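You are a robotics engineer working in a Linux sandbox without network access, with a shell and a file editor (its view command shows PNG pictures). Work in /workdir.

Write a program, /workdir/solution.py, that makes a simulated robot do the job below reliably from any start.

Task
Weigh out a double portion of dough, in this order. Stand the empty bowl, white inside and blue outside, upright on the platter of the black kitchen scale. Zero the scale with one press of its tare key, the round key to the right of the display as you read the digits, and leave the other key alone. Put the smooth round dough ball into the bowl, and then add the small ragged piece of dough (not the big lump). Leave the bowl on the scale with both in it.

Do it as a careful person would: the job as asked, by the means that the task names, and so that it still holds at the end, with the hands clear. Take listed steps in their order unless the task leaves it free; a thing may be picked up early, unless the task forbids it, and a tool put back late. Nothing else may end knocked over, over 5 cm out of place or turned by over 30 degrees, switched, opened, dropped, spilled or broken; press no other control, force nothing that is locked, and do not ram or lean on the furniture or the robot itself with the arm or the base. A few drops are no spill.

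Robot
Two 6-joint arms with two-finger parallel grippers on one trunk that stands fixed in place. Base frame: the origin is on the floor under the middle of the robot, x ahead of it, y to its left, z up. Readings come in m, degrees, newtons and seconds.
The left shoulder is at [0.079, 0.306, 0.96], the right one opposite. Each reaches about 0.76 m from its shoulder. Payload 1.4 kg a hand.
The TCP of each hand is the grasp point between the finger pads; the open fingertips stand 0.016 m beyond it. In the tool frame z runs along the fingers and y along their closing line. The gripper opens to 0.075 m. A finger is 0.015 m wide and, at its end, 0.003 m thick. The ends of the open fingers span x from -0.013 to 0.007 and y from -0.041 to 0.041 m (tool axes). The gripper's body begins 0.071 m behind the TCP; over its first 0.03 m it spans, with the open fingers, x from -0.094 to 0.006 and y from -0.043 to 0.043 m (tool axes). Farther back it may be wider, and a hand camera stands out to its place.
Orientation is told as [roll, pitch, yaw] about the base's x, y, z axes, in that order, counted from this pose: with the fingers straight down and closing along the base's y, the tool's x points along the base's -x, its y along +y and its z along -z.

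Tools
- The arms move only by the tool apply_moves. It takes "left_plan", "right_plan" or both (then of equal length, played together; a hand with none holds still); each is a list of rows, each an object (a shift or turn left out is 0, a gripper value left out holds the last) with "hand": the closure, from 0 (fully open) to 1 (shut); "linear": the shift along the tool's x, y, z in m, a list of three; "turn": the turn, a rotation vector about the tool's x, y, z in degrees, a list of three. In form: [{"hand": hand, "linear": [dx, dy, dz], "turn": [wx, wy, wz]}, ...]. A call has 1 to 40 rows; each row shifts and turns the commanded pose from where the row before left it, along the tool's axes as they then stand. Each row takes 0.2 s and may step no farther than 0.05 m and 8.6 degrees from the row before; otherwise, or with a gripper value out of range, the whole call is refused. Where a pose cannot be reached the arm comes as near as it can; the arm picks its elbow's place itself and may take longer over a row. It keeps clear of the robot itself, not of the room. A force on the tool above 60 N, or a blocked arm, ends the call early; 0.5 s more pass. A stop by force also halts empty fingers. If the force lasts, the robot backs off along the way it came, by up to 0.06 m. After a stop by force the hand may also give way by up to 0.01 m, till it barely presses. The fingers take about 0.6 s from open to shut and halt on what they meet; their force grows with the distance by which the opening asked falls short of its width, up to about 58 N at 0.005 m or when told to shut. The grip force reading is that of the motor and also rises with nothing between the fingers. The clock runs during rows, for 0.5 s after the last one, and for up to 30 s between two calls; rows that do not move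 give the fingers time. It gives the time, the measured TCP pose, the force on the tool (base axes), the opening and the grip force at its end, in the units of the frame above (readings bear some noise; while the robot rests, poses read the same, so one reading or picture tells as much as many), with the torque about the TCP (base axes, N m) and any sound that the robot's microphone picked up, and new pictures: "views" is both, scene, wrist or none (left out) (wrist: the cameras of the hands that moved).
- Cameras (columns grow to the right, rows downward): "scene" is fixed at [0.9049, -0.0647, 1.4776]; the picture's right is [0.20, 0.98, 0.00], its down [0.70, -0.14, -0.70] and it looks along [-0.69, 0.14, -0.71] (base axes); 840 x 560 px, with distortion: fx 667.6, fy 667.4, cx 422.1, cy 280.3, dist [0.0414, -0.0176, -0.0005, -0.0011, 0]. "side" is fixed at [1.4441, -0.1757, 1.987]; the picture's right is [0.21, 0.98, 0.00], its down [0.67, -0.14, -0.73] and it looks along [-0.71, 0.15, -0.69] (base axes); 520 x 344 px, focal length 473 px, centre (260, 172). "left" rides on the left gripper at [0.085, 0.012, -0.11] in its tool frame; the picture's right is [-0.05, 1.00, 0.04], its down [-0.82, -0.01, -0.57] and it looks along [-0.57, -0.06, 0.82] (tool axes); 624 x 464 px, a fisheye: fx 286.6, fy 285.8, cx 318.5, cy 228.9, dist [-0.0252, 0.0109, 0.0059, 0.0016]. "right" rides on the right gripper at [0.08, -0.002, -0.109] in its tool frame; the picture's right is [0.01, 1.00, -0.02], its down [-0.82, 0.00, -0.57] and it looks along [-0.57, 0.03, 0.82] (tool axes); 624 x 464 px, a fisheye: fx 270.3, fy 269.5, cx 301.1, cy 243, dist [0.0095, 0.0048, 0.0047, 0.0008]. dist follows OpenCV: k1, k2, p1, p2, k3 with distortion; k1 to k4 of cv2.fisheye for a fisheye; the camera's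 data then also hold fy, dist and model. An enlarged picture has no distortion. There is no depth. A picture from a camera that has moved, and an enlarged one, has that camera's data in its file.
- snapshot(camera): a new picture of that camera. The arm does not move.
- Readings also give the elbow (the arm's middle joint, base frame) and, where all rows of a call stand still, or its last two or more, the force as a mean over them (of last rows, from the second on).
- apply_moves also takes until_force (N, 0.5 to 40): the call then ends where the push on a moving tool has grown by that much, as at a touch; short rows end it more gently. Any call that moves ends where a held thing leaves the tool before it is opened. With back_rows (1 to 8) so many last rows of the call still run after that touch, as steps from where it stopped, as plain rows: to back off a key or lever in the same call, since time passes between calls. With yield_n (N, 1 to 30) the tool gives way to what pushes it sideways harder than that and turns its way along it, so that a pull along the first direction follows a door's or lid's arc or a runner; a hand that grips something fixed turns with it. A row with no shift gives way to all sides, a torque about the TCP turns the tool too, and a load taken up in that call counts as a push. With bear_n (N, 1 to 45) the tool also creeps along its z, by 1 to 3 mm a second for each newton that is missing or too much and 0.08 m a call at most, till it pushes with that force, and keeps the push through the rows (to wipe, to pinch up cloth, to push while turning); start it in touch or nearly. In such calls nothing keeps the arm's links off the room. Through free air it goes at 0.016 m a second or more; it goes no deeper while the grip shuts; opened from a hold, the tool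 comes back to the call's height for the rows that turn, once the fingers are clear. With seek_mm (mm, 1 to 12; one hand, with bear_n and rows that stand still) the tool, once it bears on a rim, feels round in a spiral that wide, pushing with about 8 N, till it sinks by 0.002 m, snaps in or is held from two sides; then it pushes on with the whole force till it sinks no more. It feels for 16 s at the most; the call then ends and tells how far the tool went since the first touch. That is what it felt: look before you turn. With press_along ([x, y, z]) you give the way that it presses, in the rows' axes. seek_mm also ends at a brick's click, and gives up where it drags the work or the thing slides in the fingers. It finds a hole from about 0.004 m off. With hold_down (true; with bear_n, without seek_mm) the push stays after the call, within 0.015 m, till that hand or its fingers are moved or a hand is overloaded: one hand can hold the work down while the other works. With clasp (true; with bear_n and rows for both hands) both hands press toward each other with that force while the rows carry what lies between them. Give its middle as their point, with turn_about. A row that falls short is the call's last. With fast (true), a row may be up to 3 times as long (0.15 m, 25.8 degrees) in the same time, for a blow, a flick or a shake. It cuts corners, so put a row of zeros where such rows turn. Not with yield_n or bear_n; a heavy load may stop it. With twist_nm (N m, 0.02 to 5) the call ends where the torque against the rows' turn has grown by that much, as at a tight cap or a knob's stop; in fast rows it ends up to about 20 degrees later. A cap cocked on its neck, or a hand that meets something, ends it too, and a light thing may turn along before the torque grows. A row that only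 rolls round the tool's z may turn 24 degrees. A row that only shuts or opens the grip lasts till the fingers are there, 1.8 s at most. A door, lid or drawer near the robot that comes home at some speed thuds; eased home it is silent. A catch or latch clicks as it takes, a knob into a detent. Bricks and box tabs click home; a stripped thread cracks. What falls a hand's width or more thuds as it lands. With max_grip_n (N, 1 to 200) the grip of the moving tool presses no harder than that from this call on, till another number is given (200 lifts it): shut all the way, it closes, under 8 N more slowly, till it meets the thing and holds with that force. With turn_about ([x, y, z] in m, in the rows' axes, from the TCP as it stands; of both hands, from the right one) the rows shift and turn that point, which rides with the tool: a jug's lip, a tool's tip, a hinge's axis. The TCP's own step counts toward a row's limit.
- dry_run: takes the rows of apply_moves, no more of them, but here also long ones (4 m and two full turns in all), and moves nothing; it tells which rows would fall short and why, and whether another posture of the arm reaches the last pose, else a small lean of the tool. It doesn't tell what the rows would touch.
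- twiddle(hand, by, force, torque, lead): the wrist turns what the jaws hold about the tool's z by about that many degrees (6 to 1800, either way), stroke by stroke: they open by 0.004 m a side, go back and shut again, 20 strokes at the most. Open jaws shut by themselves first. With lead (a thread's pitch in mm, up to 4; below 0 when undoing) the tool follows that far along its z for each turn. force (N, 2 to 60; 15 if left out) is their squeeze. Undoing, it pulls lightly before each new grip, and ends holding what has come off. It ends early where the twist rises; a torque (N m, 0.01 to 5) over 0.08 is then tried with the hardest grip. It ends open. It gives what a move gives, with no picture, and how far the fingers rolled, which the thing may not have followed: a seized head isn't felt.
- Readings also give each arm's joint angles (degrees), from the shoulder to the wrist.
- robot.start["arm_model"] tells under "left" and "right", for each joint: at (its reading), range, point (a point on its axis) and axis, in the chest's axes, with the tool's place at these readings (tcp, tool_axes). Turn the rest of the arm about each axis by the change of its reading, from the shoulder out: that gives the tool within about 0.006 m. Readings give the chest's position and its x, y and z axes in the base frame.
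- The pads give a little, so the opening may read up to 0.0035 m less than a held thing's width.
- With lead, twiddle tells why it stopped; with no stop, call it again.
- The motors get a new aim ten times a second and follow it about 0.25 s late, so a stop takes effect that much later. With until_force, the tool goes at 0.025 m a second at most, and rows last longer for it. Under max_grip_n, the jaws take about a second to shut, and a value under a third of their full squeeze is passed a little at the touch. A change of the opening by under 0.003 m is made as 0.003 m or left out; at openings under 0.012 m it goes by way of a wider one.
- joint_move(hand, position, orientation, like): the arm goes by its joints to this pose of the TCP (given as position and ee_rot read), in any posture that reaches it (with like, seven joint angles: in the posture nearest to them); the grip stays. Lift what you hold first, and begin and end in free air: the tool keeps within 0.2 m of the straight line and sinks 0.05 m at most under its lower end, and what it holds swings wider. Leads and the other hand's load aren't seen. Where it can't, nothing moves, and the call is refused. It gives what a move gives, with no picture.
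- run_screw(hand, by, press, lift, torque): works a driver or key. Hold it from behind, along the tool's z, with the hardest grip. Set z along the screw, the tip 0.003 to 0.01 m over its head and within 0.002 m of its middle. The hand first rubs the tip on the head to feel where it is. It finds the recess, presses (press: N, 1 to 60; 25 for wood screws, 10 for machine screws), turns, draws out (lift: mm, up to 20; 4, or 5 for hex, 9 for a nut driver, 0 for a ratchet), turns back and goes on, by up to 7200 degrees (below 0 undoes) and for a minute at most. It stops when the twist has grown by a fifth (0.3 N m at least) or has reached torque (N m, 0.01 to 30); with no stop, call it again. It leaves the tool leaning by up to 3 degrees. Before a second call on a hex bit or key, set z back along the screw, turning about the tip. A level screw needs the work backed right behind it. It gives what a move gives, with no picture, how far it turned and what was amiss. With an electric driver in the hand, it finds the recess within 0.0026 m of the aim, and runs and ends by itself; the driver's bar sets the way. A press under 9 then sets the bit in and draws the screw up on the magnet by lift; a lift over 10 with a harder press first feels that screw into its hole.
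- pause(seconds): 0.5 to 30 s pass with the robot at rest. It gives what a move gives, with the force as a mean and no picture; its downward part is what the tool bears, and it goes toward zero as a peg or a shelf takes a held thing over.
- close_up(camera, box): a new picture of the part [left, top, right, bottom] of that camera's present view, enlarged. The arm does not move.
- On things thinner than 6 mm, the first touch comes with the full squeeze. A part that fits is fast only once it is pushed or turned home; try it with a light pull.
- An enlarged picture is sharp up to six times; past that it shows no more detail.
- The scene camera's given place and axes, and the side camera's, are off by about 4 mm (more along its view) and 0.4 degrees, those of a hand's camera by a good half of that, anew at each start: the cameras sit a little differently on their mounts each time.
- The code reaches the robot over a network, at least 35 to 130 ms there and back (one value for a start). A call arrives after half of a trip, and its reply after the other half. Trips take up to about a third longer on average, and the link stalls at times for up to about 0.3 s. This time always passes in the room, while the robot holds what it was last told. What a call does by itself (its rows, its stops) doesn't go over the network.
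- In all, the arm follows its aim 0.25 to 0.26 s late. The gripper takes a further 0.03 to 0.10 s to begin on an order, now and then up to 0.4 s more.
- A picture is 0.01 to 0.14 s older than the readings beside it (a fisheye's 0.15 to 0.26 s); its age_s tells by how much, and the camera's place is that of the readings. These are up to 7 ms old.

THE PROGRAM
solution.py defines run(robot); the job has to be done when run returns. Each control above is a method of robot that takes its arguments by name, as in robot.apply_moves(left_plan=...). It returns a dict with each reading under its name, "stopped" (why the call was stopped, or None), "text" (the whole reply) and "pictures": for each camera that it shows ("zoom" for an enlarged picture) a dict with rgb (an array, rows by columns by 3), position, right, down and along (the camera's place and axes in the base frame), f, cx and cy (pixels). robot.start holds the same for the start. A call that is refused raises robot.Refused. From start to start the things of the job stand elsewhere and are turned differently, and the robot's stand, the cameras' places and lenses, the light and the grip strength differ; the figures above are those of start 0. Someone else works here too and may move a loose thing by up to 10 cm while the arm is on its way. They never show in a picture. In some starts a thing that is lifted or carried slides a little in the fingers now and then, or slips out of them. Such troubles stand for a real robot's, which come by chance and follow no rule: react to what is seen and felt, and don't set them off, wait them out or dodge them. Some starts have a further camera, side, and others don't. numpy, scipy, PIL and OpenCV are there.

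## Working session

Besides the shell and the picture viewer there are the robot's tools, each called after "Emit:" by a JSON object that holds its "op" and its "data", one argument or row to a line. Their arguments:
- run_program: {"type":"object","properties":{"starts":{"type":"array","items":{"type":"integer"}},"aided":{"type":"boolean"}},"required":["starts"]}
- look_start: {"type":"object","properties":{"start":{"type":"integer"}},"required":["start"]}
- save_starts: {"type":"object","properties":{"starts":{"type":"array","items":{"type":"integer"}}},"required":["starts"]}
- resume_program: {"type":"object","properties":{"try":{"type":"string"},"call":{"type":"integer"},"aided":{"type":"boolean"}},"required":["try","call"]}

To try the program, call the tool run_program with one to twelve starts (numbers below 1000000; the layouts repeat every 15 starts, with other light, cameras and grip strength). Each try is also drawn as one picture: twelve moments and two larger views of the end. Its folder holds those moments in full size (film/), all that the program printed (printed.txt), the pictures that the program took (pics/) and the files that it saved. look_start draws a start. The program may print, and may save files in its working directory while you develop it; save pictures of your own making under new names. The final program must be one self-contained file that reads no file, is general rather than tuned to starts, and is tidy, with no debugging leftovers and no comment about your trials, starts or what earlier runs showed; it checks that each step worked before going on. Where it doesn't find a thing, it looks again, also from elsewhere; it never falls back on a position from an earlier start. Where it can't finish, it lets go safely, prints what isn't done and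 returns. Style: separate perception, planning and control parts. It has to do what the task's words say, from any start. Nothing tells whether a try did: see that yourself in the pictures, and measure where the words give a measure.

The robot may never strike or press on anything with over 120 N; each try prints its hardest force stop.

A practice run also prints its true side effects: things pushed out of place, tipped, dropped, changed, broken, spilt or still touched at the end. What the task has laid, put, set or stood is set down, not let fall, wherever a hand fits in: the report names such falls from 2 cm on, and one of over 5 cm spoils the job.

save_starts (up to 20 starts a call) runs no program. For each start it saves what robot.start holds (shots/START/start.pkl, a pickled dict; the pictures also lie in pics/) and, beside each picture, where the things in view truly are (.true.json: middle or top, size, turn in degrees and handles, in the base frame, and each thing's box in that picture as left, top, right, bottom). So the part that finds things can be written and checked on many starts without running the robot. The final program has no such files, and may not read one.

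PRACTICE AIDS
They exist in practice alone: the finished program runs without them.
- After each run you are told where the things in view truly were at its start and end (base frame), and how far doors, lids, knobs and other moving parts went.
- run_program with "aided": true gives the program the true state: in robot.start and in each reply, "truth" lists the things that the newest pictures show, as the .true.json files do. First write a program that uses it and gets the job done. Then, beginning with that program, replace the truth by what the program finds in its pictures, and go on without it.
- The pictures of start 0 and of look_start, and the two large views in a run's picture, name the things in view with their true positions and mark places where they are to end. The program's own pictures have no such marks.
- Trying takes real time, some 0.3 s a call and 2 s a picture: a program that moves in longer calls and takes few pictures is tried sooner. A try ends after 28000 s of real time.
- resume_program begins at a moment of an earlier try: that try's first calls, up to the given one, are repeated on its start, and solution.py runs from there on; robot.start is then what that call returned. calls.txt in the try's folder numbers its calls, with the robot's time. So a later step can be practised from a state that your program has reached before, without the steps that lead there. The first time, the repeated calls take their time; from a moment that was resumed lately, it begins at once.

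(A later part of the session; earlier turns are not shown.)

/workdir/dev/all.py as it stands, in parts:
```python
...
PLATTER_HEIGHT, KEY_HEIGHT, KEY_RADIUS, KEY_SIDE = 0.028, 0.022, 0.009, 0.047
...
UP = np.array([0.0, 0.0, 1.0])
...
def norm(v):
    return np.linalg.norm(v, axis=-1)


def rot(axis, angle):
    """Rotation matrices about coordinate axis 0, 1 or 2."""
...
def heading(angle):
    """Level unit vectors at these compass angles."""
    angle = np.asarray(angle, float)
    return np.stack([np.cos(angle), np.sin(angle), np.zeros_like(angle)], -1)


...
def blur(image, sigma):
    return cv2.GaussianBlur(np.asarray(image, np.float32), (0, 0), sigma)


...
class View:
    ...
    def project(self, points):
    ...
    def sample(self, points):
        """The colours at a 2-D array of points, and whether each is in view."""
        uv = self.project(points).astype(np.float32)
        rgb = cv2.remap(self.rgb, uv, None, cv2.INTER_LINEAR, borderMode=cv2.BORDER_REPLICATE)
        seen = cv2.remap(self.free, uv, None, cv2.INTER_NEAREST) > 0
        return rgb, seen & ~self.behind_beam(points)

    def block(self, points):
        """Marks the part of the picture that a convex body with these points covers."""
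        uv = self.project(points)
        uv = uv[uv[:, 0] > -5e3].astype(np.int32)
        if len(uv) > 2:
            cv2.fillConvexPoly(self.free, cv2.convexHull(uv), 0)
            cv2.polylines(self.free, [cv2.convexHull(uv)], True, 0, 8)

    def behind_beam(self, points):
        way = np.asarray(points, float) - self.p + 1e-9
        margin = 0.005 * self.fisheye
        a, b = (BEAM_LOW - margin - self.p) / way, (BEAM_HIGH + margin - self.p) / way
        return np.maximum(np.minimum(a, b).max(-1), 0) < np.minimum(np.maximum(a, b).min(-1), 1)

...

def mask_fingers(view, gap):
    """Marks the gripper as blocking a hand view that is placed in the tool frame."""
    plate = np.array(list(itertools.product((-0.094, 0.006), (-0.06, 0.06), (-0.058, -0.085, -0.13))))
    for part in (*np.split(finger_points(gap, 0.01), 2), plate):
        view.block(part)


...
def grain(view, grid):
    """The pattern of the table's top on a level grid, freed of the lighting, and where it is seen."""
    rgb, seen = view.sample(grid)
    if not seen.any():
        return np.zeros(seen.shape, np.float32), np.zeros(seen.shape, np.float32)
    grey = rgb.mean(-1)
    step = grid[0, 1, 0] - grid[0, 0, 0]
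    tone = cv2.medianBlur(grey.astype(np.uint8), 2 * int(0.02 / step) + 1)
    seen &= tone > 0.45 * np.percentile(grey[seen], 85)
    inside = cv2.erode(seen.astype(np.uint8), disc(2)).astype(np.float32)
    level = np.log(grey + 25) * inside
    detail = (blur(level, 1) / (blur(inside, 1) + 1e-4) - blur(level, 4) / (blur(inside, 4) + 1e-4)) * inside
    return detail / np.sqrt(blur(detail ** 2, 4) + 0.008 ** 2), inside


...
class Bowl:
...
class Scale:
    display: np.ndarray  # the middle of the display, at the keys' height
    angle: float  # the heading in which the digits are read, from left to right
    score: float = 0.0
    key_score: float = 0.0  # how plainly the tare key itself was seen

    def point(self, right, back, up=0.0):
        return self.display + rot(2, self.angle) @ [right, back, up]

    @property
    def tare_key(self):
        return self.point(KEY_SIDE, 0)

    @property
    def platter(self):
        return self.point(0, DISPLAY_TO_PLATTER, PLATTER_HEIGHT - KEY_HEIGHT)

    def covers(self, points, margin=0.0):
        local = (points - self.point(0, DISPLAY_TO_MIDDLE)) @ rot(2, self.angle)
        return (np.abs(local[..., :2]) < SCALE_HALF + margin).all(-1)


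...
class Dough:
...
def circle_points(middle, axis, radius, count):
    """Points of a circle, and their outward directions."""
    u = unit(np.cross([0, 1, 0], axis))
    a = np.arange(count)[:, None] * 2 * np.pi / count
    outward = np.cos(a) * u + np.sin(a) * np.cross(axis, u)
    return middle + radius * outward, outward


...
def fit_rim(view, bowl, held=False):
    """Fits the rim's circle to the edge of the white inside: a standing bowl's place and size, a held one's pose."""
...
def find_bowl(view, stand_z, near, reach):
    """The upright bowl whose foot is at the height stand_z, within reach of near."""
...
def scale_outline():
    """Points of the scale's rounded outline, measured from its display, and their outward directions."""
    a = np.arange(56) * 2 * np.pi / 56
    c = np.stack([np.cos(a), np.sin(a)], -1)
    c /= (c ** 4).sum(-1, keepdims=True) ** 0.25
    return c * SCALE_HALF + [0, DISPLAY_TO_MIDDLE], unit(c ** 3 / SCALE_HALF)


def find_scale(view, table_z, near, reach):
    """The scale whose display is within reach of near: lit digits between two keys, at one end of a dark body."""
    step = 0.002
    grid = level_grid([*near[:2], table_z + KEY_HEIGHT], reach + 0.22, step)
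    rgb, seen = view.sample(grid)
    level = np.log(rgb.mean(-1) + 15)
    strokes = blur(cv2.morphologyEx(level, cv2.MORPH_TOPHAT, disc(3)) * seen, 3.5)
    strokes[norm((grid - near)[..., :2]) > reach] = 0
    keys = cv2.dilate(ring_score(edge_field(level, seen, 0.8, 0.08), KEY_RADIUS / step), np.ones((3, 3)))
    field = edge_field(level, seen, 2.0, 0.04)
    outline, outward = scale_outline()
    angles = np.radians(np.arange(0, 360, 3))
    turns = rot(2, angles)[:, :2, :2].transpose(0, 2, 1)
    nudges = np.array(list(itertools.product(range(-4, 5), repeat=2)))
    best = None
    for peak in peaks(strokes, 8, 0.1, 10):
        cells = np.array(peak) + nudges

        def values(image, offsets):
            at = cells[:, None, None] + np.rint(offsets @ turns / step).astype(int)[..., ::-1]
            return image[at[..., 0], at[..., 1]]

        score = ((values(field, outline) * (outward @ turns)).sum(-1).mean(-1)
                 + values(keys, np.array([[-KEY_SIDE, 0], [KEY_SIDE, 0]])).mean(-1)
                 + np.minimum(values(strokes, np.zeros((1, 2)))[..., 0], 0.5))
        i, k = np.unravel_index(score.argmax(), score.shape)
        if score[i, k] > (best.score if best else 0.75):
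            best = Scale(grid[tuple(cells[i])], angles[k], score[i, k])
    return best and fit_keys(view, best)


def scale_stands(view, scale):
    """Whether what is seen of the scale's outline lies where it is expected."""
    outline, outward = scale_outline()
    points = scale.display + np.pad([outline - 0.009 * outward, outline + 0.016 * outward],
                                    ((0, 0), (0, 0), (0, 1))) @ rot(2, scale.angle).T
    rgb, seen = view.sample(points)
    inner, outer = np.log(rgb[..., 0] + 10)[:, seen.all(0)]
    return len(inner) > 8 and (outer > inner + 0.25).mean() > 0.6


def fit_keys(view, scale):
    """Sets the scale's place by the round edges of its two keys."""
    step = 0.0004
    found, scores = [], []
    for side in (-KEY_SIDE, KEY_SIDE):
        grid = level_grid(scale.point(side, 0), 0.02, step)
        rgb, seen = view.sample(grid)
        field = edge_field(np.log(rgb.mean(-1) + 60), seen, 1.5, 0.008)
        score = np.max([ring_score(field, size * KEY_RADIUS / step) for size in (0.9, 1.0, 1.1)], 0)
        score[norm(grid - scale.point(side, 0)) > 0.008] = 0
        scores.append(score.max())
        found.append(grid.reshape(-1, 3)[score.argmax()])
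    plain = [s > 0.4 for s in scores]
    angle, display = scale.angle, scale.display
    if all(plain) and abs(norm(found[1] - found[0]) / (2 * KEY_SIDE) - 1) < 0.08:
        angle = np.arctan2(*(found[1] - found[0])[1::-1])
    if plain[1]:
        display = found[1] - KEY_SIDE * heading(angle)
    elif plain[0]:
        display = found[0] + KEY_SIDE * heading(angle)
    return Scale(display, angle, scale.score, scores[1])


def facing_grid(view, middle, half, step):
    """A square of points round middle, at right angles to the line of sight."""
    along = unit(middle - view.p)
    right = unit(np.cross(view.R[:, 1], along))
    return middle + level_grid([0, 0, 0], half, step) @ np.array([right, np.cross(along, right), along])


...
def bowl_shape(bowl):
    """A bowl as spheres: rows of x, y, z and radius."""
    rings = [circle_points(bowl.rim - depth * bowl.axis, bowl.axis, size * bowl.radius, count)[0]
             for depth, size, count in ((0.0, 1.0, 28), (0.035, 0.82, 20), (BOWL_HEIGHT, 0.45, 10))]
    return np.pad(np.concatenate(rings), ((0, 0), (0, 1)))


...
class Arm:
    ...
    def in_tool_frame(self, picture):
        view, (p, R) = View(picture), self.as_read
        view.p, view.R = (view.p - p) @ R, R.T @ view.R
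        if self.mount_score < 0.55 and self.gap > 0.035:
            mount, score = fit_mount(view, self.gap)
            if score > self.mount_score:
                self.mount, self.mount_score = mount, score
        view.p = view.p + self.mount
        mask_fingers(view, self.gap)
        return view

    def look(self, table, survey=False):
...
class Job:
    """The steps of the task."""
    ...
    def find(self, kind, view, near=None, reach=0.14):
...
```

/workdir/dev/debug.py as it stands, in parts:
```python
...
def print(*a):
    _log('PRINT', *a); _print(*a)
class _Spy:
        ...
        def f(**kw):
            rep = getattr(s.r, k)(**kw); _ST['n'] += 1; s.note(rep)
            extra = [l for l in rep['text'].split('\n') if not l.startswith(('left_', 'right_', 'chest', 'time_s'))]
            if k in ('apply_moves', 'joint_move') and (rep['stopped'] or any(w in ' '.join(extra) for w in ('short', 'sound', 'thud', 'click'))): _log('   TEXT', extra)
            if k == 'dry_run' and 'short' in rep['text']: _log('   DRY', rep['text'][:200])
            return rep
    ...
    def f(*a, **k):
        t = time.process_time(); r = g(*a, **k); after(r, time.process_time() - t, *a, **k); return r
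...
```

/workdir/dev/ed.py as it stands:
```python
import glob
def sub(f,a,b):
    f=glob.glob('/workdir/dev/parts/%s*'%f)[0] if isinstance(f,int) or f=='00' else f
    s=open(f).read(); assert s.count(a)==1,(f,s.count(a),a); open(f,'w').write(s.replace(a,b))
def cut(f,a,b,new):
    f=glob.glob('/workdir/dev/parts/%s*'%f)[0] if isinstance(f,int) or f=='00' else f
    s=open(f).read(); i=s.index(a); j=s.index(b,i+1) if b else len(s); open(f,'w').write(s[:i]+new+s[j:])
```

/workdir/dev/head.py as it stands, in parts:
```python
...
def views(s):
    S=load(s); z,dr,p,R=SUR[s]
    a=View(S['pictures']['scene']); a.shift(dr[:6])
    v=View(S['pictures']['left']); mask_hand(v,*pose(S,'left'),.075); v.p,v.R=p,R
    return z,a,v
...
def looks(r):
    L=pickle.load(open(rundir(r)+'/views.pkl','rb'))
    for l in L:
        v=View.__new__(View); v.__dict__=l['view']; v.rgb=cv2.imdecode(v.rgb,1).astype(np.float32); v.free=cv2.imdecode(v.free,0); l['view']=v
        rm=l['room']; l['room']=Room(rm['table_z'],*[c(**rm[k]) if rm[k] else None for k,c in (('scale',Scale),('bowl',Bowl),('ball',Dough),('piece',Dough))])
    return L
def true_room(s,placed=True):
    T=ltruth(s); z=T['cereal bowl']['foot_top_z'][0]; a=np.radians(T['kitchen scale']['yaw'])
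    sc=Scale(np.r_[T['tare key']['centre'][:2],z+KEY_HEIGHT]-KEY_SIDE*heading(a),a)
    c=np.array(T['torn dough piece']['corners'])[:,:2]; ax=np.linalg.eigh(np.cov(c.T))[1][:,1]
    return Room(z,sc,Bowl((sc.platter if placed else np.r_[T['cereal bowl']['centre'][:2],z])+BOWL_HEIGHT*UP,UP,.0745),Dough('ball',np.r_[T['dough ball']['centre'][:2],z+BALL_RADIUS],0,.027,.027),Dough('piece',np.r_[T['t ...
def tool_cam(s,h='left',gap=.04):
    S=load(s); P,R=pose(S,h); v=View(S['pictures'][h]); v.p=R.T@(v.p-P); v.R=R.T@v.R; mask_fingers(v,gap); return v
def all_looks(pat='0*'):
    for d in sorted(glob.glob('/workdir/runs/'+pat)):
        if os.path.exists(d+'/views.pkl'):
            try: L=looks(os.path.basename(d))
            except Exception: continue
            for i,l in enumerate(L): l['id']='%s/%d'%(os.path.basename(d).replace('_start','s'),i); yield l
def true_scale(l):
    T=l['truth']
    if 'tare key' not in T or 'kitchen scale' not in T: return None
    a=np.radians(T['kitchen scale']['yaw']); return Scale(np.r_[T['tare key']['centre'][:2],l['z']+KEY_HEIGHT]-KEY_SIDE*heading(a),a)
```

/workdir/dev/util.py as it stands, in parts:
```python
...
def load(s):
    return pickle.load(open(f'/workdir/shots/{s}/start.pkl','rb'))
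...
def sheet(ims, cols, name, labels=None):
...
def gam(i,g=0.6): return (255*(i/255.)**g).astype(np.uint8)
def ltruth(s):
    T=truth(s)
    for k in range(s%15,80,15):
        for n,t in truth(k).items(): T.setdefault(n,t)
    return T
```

View /workdir/view/a.png

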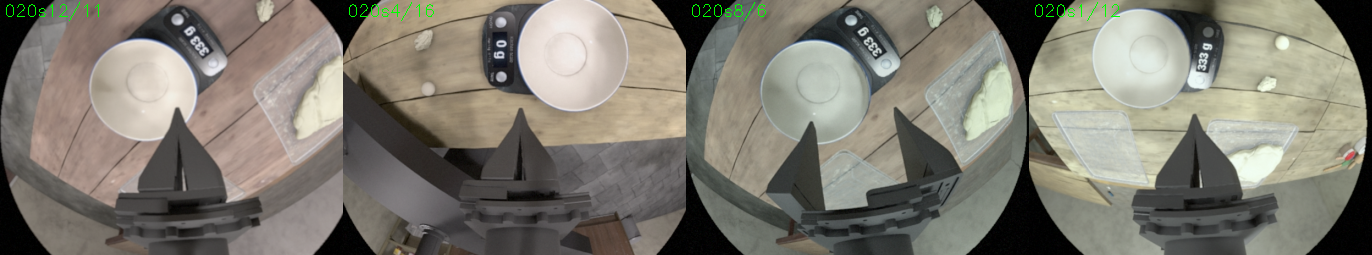

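```bash
cd /workdir/dev; python - <<'E'
from ed import *
cut(30,'def scale_stands(','def fit_keys(','''def outline_support(view, scale):
    """The share of the scale's visible outline that has the dark body inside it and the table outside."""
    outline, outward = scale_outline()
    points = np.pad(outline + np.array([-0.007, 0.009, 0.009])[:, None, None] * outward, ((0, 0), (0, 0), (0, 1)))
    points[2, :, 2] = -KEY_HEIGHT
    rgb, seen = view.sample(scale.display + points @ rot(2, scale.angle).T)
    inner, *outer = (np.log(rgb + 10) @ [2, 0, -1])[:, seen.all(0)]
    return (np.max(outer, 0) > inner + 0.25).sum() / max(len(inner), 10)


''')
sub(30,'''    outline, outward = scale_outline()
    angles =''','''    pale = blur(seen & (level > np.percentile(level[seen], 70) - 0.35), 2.0)
    outline, outward = scale_outline()
    body = np.concatenate([outline[::4] - depth * outward[::4] for depth in (0.015, 0.045)])
    angles =''')
sub(30,'''                 + np.minimum(values(strokes, np.zeros((1, 2)))[..., 0], 0.5))''','''                 + np.minimum(values(strokes, np.zeros((1, 2)))[..., 0], 0.5) - values(pale, body).mean(-1))''')
sub(30,'''    rgb, seen = view.sample(grid)
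    level = np.log(rgb.mean(-1) + 15)
''','''    rgb, seen = view.sample(grid)
    if not seen.any():
        return None
    level = np.log(rgb.mean(-1) + 15)
''')
cut(20,'    def block(','    def behind_beam','''    def without(self, points):
        """This view, less the part that a convex body with these points covers."""
        view = copy.copy(self)
        view.free = self.free.copy()
        uv = self.project(points)
        uv = uv[uv[:, 0] > -5e3].astype(np.int32)
        if len(uv) > 2:
            cv2.fillConvexPoly(view.free, cv2.convexHull(uv), 0)
            cv2.polylines(view.free, [cv2.convexHull(uv)], True, 0, 8 if self.fisheye else 2)
        return view

''')
sub(22,'''def mask_fingers(view, gap):
    """Marks the gripper as blocking a hand view that is placed in the tool frame."""''','''def without_gripper(view, gap):
    """A hand view that is placed in the tool frame, less the part that the gripper covers."""''')
sub(22,'''        view.block(part)
''','''        view = view.without(part)
    return view
''')
sub(60,'''        mask_fingers(view, self.gap)
        return view
''','''        return without_gripper(view, self.gap)
''')
sub('/workdir/dev/head.py','mask_fingers(v,gap); return v','return without_gripper(v,gap)')
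E
cat > t_sc.py <<'E'
from head import *
from multiprocessing import Pool
def one(idn,v,z,ts,T,held):
    if held is not None: v=v.without(held)
    else:
        b=find_bowl(v,z+PLATTER_HEIGHT,ts.display,.25)
        if b: v=v.without(bowl_shape(b)[:,:3])
    rng=np.random.default_rng(0); sup=[]
    for k in range(8):
        m=fit_keys(v,Scale(ts.display+heading(k*np.pi/4)*rng.uniform(.03,.1),ts.angle)) if 0 else Scale(ts.display+heading(k*np.pi/4)*rng.uniform(.03,.1),ts.angle); sup.append(outline_support(v,m))
    t=fit_keys(v,ts); f=find_scale(v,z,ts.display,.14 if v.fisheye else .4)
    vis=v.sample(np.array([[ts.tare_key,ts.display,ts.point(-KEY_SIDE,0)]]))[1][0]
    return dict(id=idn,hand=v.fisheye,dist=norm(v.p-ts.display),vis=vis,sup=outline_support(v,t),bad=max(sup),key=t.key_score,kerr=norm(t.display-ts.display),f=f and (f.score,f.key_score,outline_support(v,f),norm(f.tare_key-ts.tare_key),norm(f.platter-ts.platter)))
def run_(d):
    out=[]
    if isinstance(d,int):
        z,a,v=views(d); l=dict(truth=ltruth(d),z=z); return [one('shot%d'%d,a,z,true_scale(l),None,None)]
    for l in all_looks(d):
        ts=true_scale(l); T=l['truth']
        if ts is None or norm(l['view'].p-ts.display)>.33: continue
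        held=None
        if l['room'].bowl is None and l['t']>5:
            b=Bowl(np.array(T['cereal bowl']['centre'])+.034*UP,UP,.0745); b=fit_rim(l['view'],b,True) or b; held=bowl_shape(b)[:,:3]
        out.append(one(l['id'],l['view'],l['z'],ts,T,held))
    return out
R=sum(Pool(2).map(run_,[os.path.basename(d) for p in sys.argv[1:] for d in glob.glob('/workdir/runs/'+p)]+list(range(80)),1),[])
pickle.dump(R,open('sc.pkl','wb'))
E
time python t_sc.py '015*' '020*'; cat > t_sc2.py <<'E'
import pickle,numpy as np
np.set_printoptions(suppress=True,precision=2,linewidth=200)
R=pickle.load(open('sc.pkl','rb')); P=lambda x:np.percentile(x,[0,2,5,25,50,75,95,98,100])
for h in (0,1):
    r=[x for x in R if x['hand']==h and (x['vis'].any())]; print('hand',h,len(r),'sup',P([x['sup'] for x in r]),'shifted',P([x['bad'] for x in r]))
    print(' key',P([x['key'] for x in r if x['vis'][0]]))
    g=[x['f'] for x in r if x['f'] and max(x['f'][3:])<.012]; print(' good',len(g),*[P([f[k] for f in g]) for k in range(3)],sep='\n  ')
print('wrong:'); [print(x['id'],x['vis']*1,np.array(x['f'][:3]),np.array(x['f'][3:])*1e3) for x in R if x['f'] and max(x['f'][3:])>=.012]
print('missed',[x['id'] for x in R if not x['f'] and x['vis'].all()])
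print('lowsup',[(x['id'],round(float(x['sup']),2)) for x in R if x['sup']<.8 and x['vis'][0]])
print('lowkey',[(x['id'],round(float(x['key']),2)) for x in R if x['key']<.45 and x['vis'][0] and x['hand']])
E
python t_sc2.py
```

```text
hand 0 80 sup [0.7  0.84 0.93 1.   1.   1.   1.   1.   1.  ] shifted [0.36 0.39 0.39 0.43 0.45 0.48 0.55 0.59 0.68]
 key [0.66 0.7  0.79 0.89 0.91 0.93 0.95 0.95 0.96]
 good
  79
  [1.37 1.49 1.72 1.84 1.9  2.   2.07 2.09 2.11]
  [0.65 0.74 0.83 0.89 0.91 0.93 0.95 0.95 0.96]
  [0.71 0.87 0.95 1.   1.   1.   1.   1.   1.  ]
hand 1 194 sup [0.45 0.53 0.65 0.85 1.   1.   1.   1.   1.  ] shifted [0.29 0.31 0.35 0.5  0.7  0.83 1.   1.   1.  ]
 key [0.35 0.53 0.58 0.85 0.93 0.95 0.96 0.96 0.96]
 good
  121
  [0.88 0.91 0.96 1.2  1.42 1.57 1.71 1.73 1.76]
  [0.   0.22 0.62 0.91 0.94 0.95 0.96 0.96 0.96]
  [0.55 0.66 0.71 0.91 1.   1.   1.   1.   1.  ]
wrong:
015s21/9 [1 1 0] [1.04 0.9  1.  ] [ 4.26 37.7 ]
015s21/10 [1 0 0] [1.03 0.92 0.71] [ 4.34 43.59]
015s21/12 [1 0 0] [1.07 0.93 0.8 ] [ 4.02 43.98]
015s21/16 [1 1 1] [1.07 0.93 0.96] [ 3.9  24.47]
015s21/19 [1 1 0] [1.2  0.94 0.96] [ 4.15 32.45]
015s5/12 [1 0 0] [0.91 0.92 0.95] [ 0.83 29.86]
015s5/13 [0 1 1] [0.91 0.92 0.4 ] [ 93.45 205.13]
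015s5/16 [1 1 1] [1.42 0.93 1.  ] [ 1.46 23.1 ]
015s5/17 [1 1 0] [1.06 0.94 1.  ] [ 1.93 25.43]
015s5/18 [1 0 0] [0.98 0.93 1.  ] [ 1.75 31.06]
015s5/20 [1 1 1] [1.03 0.57 0.28] [ 93.89 205.28]
015s2/17 [0 1 1] [0.79 0.46 0.42] [ 81.68 185.48]
015s2/19 [1 1 0] [1.07 0.95 0.84] [ 4.29 25.59]
015s2/21 [1 1 0] [0.83 0.96 0.63] [ 4.67 15.36]
015s10/4 [0 0 1] [1.01 0.27 0.67] [32.67 34.45]
015s10/9 [1 1 0] [0.89 0.63 0.68] [17.27 26.94]
015s10/13 [0 0 0] [0.91 0.67 0.56] [ 6.84 35.5 ]
015s10/17 [1 0 0] [0.77 0.44 0.5 ] [ 32.4  104.41]
020s4/18 [1 1 1] [1.24 0.42 1.  ] [17.1 19.7]
020s4/20 [1 1 1] [1.4  0.6  0.96] [17.69 26.49]
020s4/21 [1 0 0] [0.9  0.95 0.4 ] [ 2.42 28.84]
020s4/23 [1 1 1] [1.25 0.92 0.79] [ 0.82 18.95]
020s4/30 [1 1 0] [0.97 0.92 0.95] [ 0.51 19.49]
020s12/13 [1 1 1] [1.11 0.8  0.18] [ 89.72 205.8 ]
020s12/19 [1 1 0] [1.04 0.55 0.15] [ 87.89 204.93]
020s12/21 [1 1 1] [1.1  0.74 0.17] [ 88.43 205.36]
020s12/28 [0 1 1] [1.02 0.42 1.  ] [12.84 17.43]
020s3/5 [0 1 1] [0.93 0.46 0.47] [20.99 28.43]
020s3/11 [1 1 0] [0.88 0.96 0.62] [ 0.85 24.47]
020s3/15 [0 0 0] [0.85 0.28 0.67] [111.41  20.38]
020s3/17 [1 0 0] [0.83 0.39 0.59] [108.6   49.43]
020s3/19 [1 0 0] [0.76 0.42 0.59] [29.87 98.45]
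020s3/26 [1 1 0] [1.15 0.93 0.95] [ 1.68 35.55]
020s3/28 [0 0 1] [0.76 0.95 0.63] [93.01 80.15]
020s3/33 [0 0 1] [0.89 0.95 0.4 ] [ 93.03 175.91]
020s3/37 [0 1 1] [1.02 0.28 0.78] [ 7.61 25.37]
020s3/38 [1 1 0] [1.07 0.95 1.  ] [ 1.44 12.94]
020s3/39 [0 1 1] [1.04 0.31 0.78] [ 7.71 25.45]
020s8/10 [0 1 1] [1.39 0.47 0.88] [19.29 17.56]
020s8/12 [1 1 1] [1.32 0.58 0.96] [21.54 17.93]
020s7/9 [0 0 1] [0.76 0.94 0.33] [ 90.58 166.23]
020s7/10 [0 1 0] [0.86 0.03 0.88] [12.29  8.03]
shot24 [1 1 1] [1.03 0.66 0.73] [ 4.12 15.56]
missed []
lowsup [('015s21/9', 0.64), ('015s21/10', 0.66), ('015s21/12', 0.67), ('015s21/16', 0.54), ('015s21/19', 0.7), ('015s5/16', 0.68), ('015s5/20', 0.45), ('015s2/19', 0.7), ('015s2/21', 0.74), ('015s14/16', 0.71), ('020s4/18', 0.78), ('020s4/20', 0.75), ('020s4/23', 0.71), ('020s4/30', 0.71), ('020s4/32', 0.7), ('020s12/13', 0.53), ('020s12/15', 0.55), ('020s12/19', 0.55), ('020s12/21', 0.52), ('020s12/38', 0.67), ('020s12/39', 0.64), ('020s12/40', 0.67), ('020s12/41', 0.68), ('020s3/16', 0.77), ('020s3/26', 0.72), ('020s8/12', 0.52), ('020s8/15', 0.71), ('020s8/17', 0.65), ('shot60', 0.7)]
lowkey [('020s4/18', 0.35)]
real	0m41.124s
user	1m18.877s
sys	0m1.862s
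```

```bash
cd /workdir/dev; python - <<'E'
from ed import *
sub(30,'''    key_score: float = 0.0  # how plainly the tare key itself was seen
''','''    keys_seen: tuple = (False, False)  # whether the other key and the tare key were plainly seen
''')
sub(30,'''    return best and fit_keys(view, best)
''','''    if not best:
        return None
    scale = fit_keys(view, best)
    support = outline_support(view, scale)
    return scale if (support > 0.68 and all(scale.keys_seen)) or (support > 0.9 and scale.score > 1.5) else None


def confirm_scale(view, known):
    """The scale, if it still stands where it was."""
    scale = fit_keys(view, known)
    return scale if outline_support(view, scale) > (0.88, 0.7, 0.4)[sum(scale.keys_seen)] else None
''')
cut(30,'    plain = [s > 0.4','def facing_grid','''    plain = [score > 0.55 for score in scores]
    if all(plain) and abs(norm(found[1] - found[0]) - 2 * KEY_SIDE) > 0.006:
        plain[np.argmin(scores)] = False
    angle, display = scale.angle, scale.display
    if all(plain):
        angle = np.arctan2(*(found[1] - found[0])[1::-1])
    if plain[1]:
        display = found[1] - KEY_SIDE * heading(angle)
    elif plain[0]:
        display = found[0] + KEY_SIDE * heading(angle)
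    return Scale(display, angle, scale.score, tuple(plain))


''')
E
cat > t_sc.py <<'E'
from head import *
from multiprocessing import Pool
def one(idn,v,z,ts,kind,held):
    if held is not None: v=v.without(held)
    rng=np.random.default_rng(0)
    fa=np.mean([confirm_scale(v,Scale(ts.display+heading(k*np.pi/6)*rng.uniform(.03,.1),ts.angle)) is not None for k in range(12)])
    t=confirm_scale(v,ts); f=find_scale(v,z,ts.display,.14 if v.fisheye else .4)
    e=lambda f: f and max(norm(f.tare_key-ts.tare_key),norm(f.platter-ts.platter))
    return dict(id=idn,kind=kind,fa=fa,t=e(t),f=e(f),tk=t and t.keys_seen[1])
def run_(d):
    out=[]
    if isinstance(d,int):
        z,a,v=views(d); l=dict(truth=ltruth(d),z=z); return [one('shot%d'%d,a,z,true_scale(l),'scene',None),one('shot%dh'%d,v,z,true_scale(l),'home',None)]
    for l in all_looks(d):
        ts=true_scale(l); T=l['truth']; p=l['pose'][0]
        if ts is None or norm(l['view'].p-ts.display)>.33 or l['t']<5: continue
        b=Bowl(np.array(T['cereal bowl']['centre'])+.034*UP,UP,.0745); b=fit_rim(l['view'],b,True) or b; held=bowl_shape(l['room'].bowl or b)[:,:3]
        kind='hover' if l['room'].bowl is None and norm(b.foot-ts.platter)<.06 else 'key' if norm(p-ts.tare_key)<.055 else 'read' if l['step']=='read_scale' and p[2]-l['z']>.13 and norm((p-ts.platter)[:2])<.14 else 'other'
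        out.append(one(l['id'],l['view'],l['z'],ts,kind,held))
    return out
R=sum(Pool(2).map(run_,[os.path.basename(d) for p in sys.argv[1:] for d in glob.glob('/workdir/runs/'+p)]+list(range(80)),1),[])
for k in ('scene','home','hover','read','key','other'):
    r=[x for x in R if x['kind']==k]
    print(k,len(r),'false accept %.3f'%np.mean([x['fa'] for x in r]),'found',sum(x['f'] is not None for x in r),'wrong',[(x['id'],round(x[c]*1e3)) for x in r for c in 'tf' if x[c] and x[c]>.012])
    if k not in('other','home'): print('   unconfirmed',[x['id'] for x in r if x['t'] is None],'missed',[x['id'] for x in r if x['f'] is None and k in('scene','read')],'nokey',[x['id'] for x in r if not x['tk'] and k=='key'])
E
time python t_sc.py '015*' '020*'
```

```text
scene 80 false accept 0.002 found 79 wrong []
   unconfirmed [] missed ['shot24'] nokey []
home 80 false accept 0.000 found 73 wrong []
hover 0 false accept nan found 0 wrong []
   unconfirmed [] missed [] nokey []
read 0 false accept nan found 0 wrong []
   unconfirmed [] missed [] nokey []
key 0 false accept nan found 0 wrong []
   unconfirmed [] missed [] nokey []
other 0 false accept nan found 0 wrong []
numpy/_core/fromnumeric.py:3860: RuntimeWarning: Mean of empty slice.
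  return _methods._mean(a, axis=axis, dtype=dtype,
numpy/_core/_methods.py:144: RuntimeWarning: invalid value encountered in scalar divide
  ret = ret.dtype.type(ret / rcount)

real	0m37.729s
user	1m12.766s
sys	0m1.554s
```

```bash
cd /workdir/dev; sed -i 's/c(\*\*rm\[k\]) if rm\[k\]/c(**{a:b for a,b in rm[k].items() if a in c.__dataclass_fields__}) if rm[k]/' head.py; time python t_sc.py '015*' '020*'
```

```text
scene 80 false accept 0.002 found 79 wrong []
   unconfirmed [] missed ['shot24'] nokey []
home 80 false accept 0.000 found 73 wrong []
hover 16 false accept 0.021 found 3 wrong []
   unconfirmed [] missed [] nokey []
read 36 false accept 0.002 found 32 wrong []
   unconfirmed [] missed ['020s12/6', '020s8/6', '020s1/6', '020s1/12'] nokey []
key 32 false accept 0.003 found 8 wrong []
   unconfirmed [] missed [] nokey ['020s12/7', '020s12/10', '020s12/12', '020s12/14', '020s3/22', '020s1/13']
other 161 false accept 0.046 found 55 wrong [('015s21/16', 24), ('015s21/19', 32), ('015s5/16', 23)]
real	1m20.930s
user	2m36.442s
sys	0m2.873s
```

```bash
cd /workdir/dev; cat > t_do.py <<'E'
from head import *
from multiprocessing import Pool
N=dict(ball='dough ball',piece='torn dough piece')
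def one(idn,v,z,T,room,tcp,handled):
    out=[]; job=Job.__new__(Job); job.room=replace(room,table_z=z); job.handled=handled
    for k,n in N.items():
        if n not in T: continue
        c=np.array(T[n]['centre']); lying=c[2]-z<.024; c[2]=z+.011
        if not lying and norm((c-tcp)[:2])<.04: continue
        vis=lying and v.sample(circle_points(c,UP,.014,8)[0][None])[1].all() and (norm(v.p-c)<.42 or not v.fisheye)
        f=job.find(k,v)
        e=f and norm((f.middle-c)[:2])
        at=c if vis and not (e and e>.03) else f.middle if f else None
        out.append(dict(id=idn,k=k,vis=vis,near=norm(tcp-c)<.06,e=e,hand=v.fisheye,im=None if at is None else gam(v.sample(facing_grid(v,at,.04,.0007))[0],.7)))
    return out
def run_(d):
    if isinstance(d,int):
        z,a,v=views(d); r=true_room(d,False); return sum([one('%d%s'%(d,t),w,z,ltruth(d),r,np.ones(3),set()) for t,w in (('',a),('h',v))],[])
    return sum([one(l['id'][1:],l['view'],l['z'],l['truth'],l['room'],l['pose'][0],set()) for l in all_looks(d) if l['room'].bowl and l['t']>45],[])
R=sum(Pool(2).map(run_,[os.path.basename(d) for p in sys.argv[1:] for d in glob.glob('/workdir/runs/'+p)]+list(range(80)),1),[])
for k in N:
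    for nm,r in (('scene',[x for x in R if not x['hand']]),('far',[x for x in R if x['hand'] and not x['near']]),('near',[x for x in R if x['near']])):
        r=[x for x in r if x['k']==k]; print(k,nm,'vis',sum(x['vis'] for x in r),'missed',sum(bool(x['vis'] and x['e'] is None) for x in r),'off',sum(bool(x['e'] and .008<x['e']<.03) for x in r),'false',sum(bool(x['e'] and x['e']>.03) for x in r))
B=[x for x in R if x['im'] is not None and ((x['vis'] and x['e'] is None and not x['near']) or (x['e'] and x['e']>.008))]
B.sort(key=lambda x:(x['e'] is None,x['k']))
sheet([x['im'] for x in B[:84]],12,'a.png',['%s%s %s'%(x['k'][0],'' if x['e'] is None else min(99,round(x['e']*1e3)),x['id']) for x in B[:84]])
E
time python t_do.py '015*' '020*'
```

```text
ball scene vis 78 missed 2 off 3 false 0
ball far vis 105 missed 6 off 1 false 3
ball near vis 3 missed 1 off 0 false 0
piece scene vis 80 missed 1 off 3 false 0
piece far vis 135 missed 21 off 1 false 15
piece near vis 17 missed 11 off 5 false 1
real	3m32.110s
user	6m51.500s
sys	0m5.246s
```

View /workdir/view/a.png

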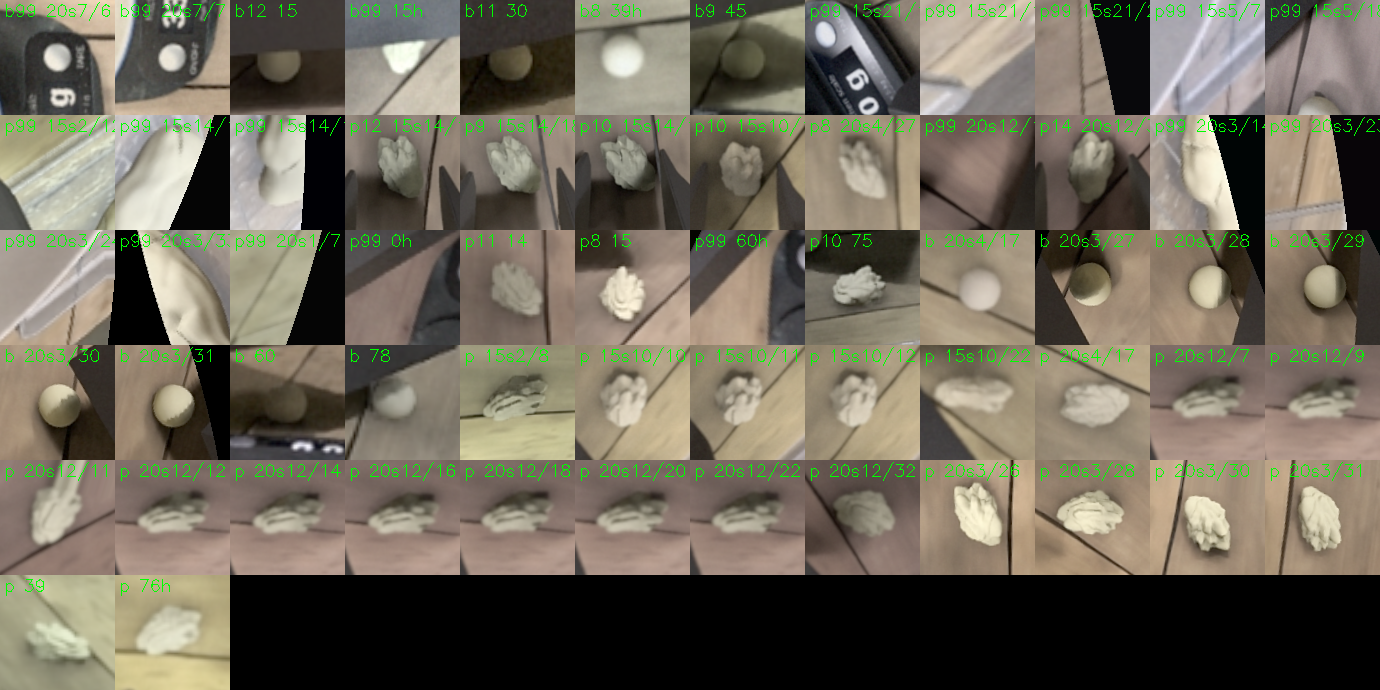

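```bash
cd /workdir/dev && wc -l parts/* && cat parts/00_head* parts/10_geom* parts/20_view*
```

```text
   47 parts/00_head.py
   61 parts/10_geom.py
   89 parts/20_view.py
   32 parts/22_hand.py
  103 parts/25_reg.py
  346 parts/30_things.py
   36 parts/35_display.py
   79 parts/40_kin.py
  257 parts/50_plan.py
  184 parts/60_arm.py
  379 parts/70_job.py
 1613 total
"""Weigh out a double portion of dough: bowl on the scale, tare, dough ball in, ragged piece in.

Perception finds the hands' true places by matching their pictures to the table's grain in the
scene picture, and the things by their shapes. Planning picks grasps and paths that keep the hand
clear of the robot's own beam and of the things. Control moves the soft arms and checks each step.
"""
import contextlib
import copy
import itertools
import re
from dataclasses import dataclass, replace

import cv2
import numpy as np
from scipy.linalg import block_diag
from scipy.optimize import least_squares
from scipy.spatial.transform import Rotation

# The robot: the beam that carries both arms, and the fingers (tool frame).
BEAM_LOW, BEAM_HIGH = np.array([-0.08, -0.43, 0.80]), np.array([0.16, 0.43, 0.86])
ROBOT_POSTS = [((0.0, 0.0, 0.0), 0.07), ((0.06, 0.3, 0.86), 0.06), ((0.06, -0.3, 0.86), 0.06)]  # foot, radius
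FULL_GAP = 0.075
TIP_Z = 0.016
FINGER_SECTIONS = [(TIP_Z, -0.005, 0.003), (-0.011, -0.026, 0.007), (-0.048, -0.072, 0.022),
                   (-0.053, -0.09, 0.024)]  # z, x of the slanted edge, thickness
FINGER_OUTLINE = [((0.0076, 0.0214, -0.0467), (0.0076, 0.0064, -0.0107)),
                  ((0.0076, 0.0064, -0.0107), (0.0076, 0.0027, 0.0123)),
                  ((-0.0044, 0.0, 0.0133), (-0.0114, -0.0003, 0.0033)),
                  ((-0.0114, -0.0003, 0.0033), (-0.0644, 0.0045, -0.0447))]  # the edges that its camera sees
WORK_MIDDLE = np.array([0.37, 0.1])  # the middle of the space before the robot
SEARCH_SPOTS = [(0.3, 0.3), (0.1, 0.33), (0.3, 0.05), (0.1, 0.12), (0.25, 0.52), (0.4, -0.25), (0.15, -0.15)]

# Nominal sizes in m. The table's height is only the first guess of a measurement.
TABLE_GUESS = 0.72
BOWL_RADIUS, BOWL_HEIGHT, BOWL_FLOOR, BOWL_FOOT = 0.0745, 0.068, 0.011, 0.033
SCALE_HALF = np.array([0.080, 0.106])
DISPLAY_TO_MIDDLE, DISPLAY_TO_PLATTER = 0.075, 0.103
PLATTER_HEIGHT, KEY_HEIGHT, KEY_RADIUS, KEY_SIDE = 0.028, 0.022, 0.009, 0.047
BALL_RADIUS, PIECE_HEIGHT = 0.0125, 0.018
DISPLAY_STEP = 0.0004  # a pixel of the display's picture

# How things are taken.
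PINCH_LEAN, PINCH_DEPTH, PINCH_GAP, BOWL_GRIP_N = np.radians(19), 0.011, 0.04, 45
DOUGH_GRIP_Z, DOUGH_GRIP_N = 0.008, 0.5
DOUGH_GAPS = {"ball": (0.041, 0.021), "piece": (0.05, 0.017)}  # round it, and holding it


# ---------------------------------------------------------------- geometry

UP = np.array([0.0, 0.0, 1.0])
FINGERS_DOWN = np.diag([-1.0, 1.0, -1.0])


def unit(v):
    v = np.asarray(v, float)
    return v / np.linalg.norm(v, axis=-1, keepdims=True)


def norm(v):
    return np.linalg.norm(v, axis=-1)


def rot(axis, angle):
    """Rotation matrices about coordinate axis 0, 1 or 2."""
    angle = np.asarray(angle, float)
    i, j = (axis + 1) % 3, (axis + 2) % 3
    R = np.zeros(angle.shape + (3, 3))
    R[..., axis, axis] = 1
    R[..., i, i] = R[..., j, j] = np.cos(angle)
    R[..., j, i] = np.sin(angle)
    R[..., i, j] = -np.sin(angle)
    return R


def turn(vector):
    return Rotation.from_rotvec(vector).as_matrix()


def turn_of(R):
    return Rotation.from_matrix(R).as_rotvec()


def turn_between(a, b):
    """The shortest turn that takes the direction a to b."""
    axis = np.cross(a, b)
    return turn(unit(axis + 1e-12) * np.arctan2(norm(axis), a @ b))


def heading(angle):
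    """Level unit vectors at these compass angles."""
    angle = np.asarray(angle, float)
    return np.stack([np.cos(angle), np.sin(angle), np.zeros_like(angle)], -1)


def line(a, b, spacing):
    return np.linspace(a, b, int(norm(np.subtract(b, a)) / spacing) + 2)


def box_distance(beyond):
    """The signed distance to a box, from how far a point lies beyond its faces along each axis."""
    return norm(np.maximum(beyond, 0)) + np.minimum(beyond.max(-1), 0)


def combinations(*values):
    """All combinations of the values, as one flat array for each argument."""
    return [grid.ravel() for grid in np.meshgrid(*values, indexing="ij")]


# ---------------------------------------------------------------- perception

def blur(image, sigma):
    return cv2.GaussianBlur(np.asarray(image, np.float32), (0, 0), sigma)


def disc(radius):
    return cv2.getStructuringElement(cv2.MORPH_ELLIPSE, (2 * int(radius) + 1,) * 2)


class View:
    """A picture together with its camera's lens and place."""

    def __init__(self, picture):
        self.rgb = np.asarray(picture["rgb"], np.float32)
        self.p = np.array(picture["position"], float)
        u, _, vt = np.linalg.svd(np.array([picture[k] for k in ("right", "down", "along")], float).T)
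        self.R = u @ vt
        self.focal = np.array([picture["f"], picture.get("fy", picture["f"])], float)
        self.centre = np.array([picture["cx"], picture["cy"]], float) - 0.5
        self.fisheye = picture.get("model") == "fisheye"
        self.dist = np.array(picture.get("dist", np.zeros(5)), float)
        self.size = np.array(self.rgb.shape[1::-1])
        self.free = np.ones(self.rgb.shape[:2], np.uint8)  # 0 where the robot blocks the view
        self.pivot = self.p  # the point whose place is best known: of a hand's camera, the TCP

    def shift(self, change):
        self.p, self.R = self.p + change[:3], turn(change[3:]) @ self.R

    def project(self, points):
        c = (np.asarray(points, float) - self.p) @ self.R
        k = self.dist
        if self.fisheye:
            r = norm(c[..., :2]) + 1e-12
            t = np.arctan2(r, c[..., 2])
            t2 = t * t
            n = c[..., :2] * (t * (1 + t2 * (k[0] + t2 * (k[1] + t2 * (k[2] + t2 * k[3])))) / r)[..., None]
            seen = t < 1.12
        else:
            n = c[..., :2] / np.maximum(c[..., 2:], 1e-6)
            r2 = (n * n).sum(-1, keepdims=True)
            seen = r2[..., 0] < (1.5 if k.any() else 30.0)
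            tangential = k[[3, 2]]
            n = n * (1 + r2 * (k[0] + r2 * (k[1] + r2 * k[4])) + 2 * (n @ tangential)[..., None]) + r2 * tangential
        return np.where(seen[..., None], n * self.focal + self.centre, -1e4)

    def rays(self, pixels):
        n = ((np.asarray(pixels, float) - self.centre) / self.focal).reshape(-1, 1, 2)
        undistort = cv2.fisheye.undistortPoints if self.fisheye else cv2.undistortPoints
        n = undistort(n, np.eye(3), self.dist).reshape(-1, 2)
        return unit(np.c_[n, np.ones(len(n))] @ self.R.T)

    def sample(self, points):
        """The colours at a 2-D array of points, and whether each is in view."""
        uv = self.project(points).astype(np.float32)
        rgb = cv2.remap(self.rgb, uv, None, cv2.INTER_LINEAR, borderMode=cv2.BORDER_REPLICATE)
        seen = cv2.remap(self.free, uv, None, cv2.INTER_NEAREST) > 0
        return rgb, seen & ~self.behind_beam(points)

    def without(self, points):
        """This view, less the part that a convex body with these points covers."""
        view = copy.copy(self)
        view.free = self.free.copy()
        uv = self.project(points)
        uv = uv[uv[:, 0] > -5e3].astype(np.int32)
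        if len(uv) > 2:
            cv2.fillConvexPoly(view.free, cv2.convexHull(uv), 0)
            cv2.polylines(view.free, [cv2.convexHull(uv)], True, 0, 8 if self.fisheye else 2)
        return view

    def behind_beam(self, points):
        way = np.asarray(points, float) - self.p + 1e-9
        margin = 0.005 * self.fisheye
        a, b = (BEAM_LOW - margin - self.p) / way, (BEAM_HIGH + margin - self.p) / way
        return np.maximum(np.minimum(a, b).max(-1), 0) < np.minimum(np.maximum(a, b).min(-1), 1)

    def at_height(self, points, z):
        """Where the lines of sight through these points have the height z."""
        way = np.asarray(points, float) - self.p
        return self.p + way * ((z - self.p[2]) / way[..., 2])[..., None]


def level_grid(centre, half, step):
    """A square of points on the level plane through centre; rows run along y, columns along x."""
    t = np.arange(-round(half / step), round(half / step) + 1) * step
    x, y = np.meshgrid(t, t)
    return np.asarray(centre, float) + np.stack([x, y, np.zeros_like(x)], -1)
```

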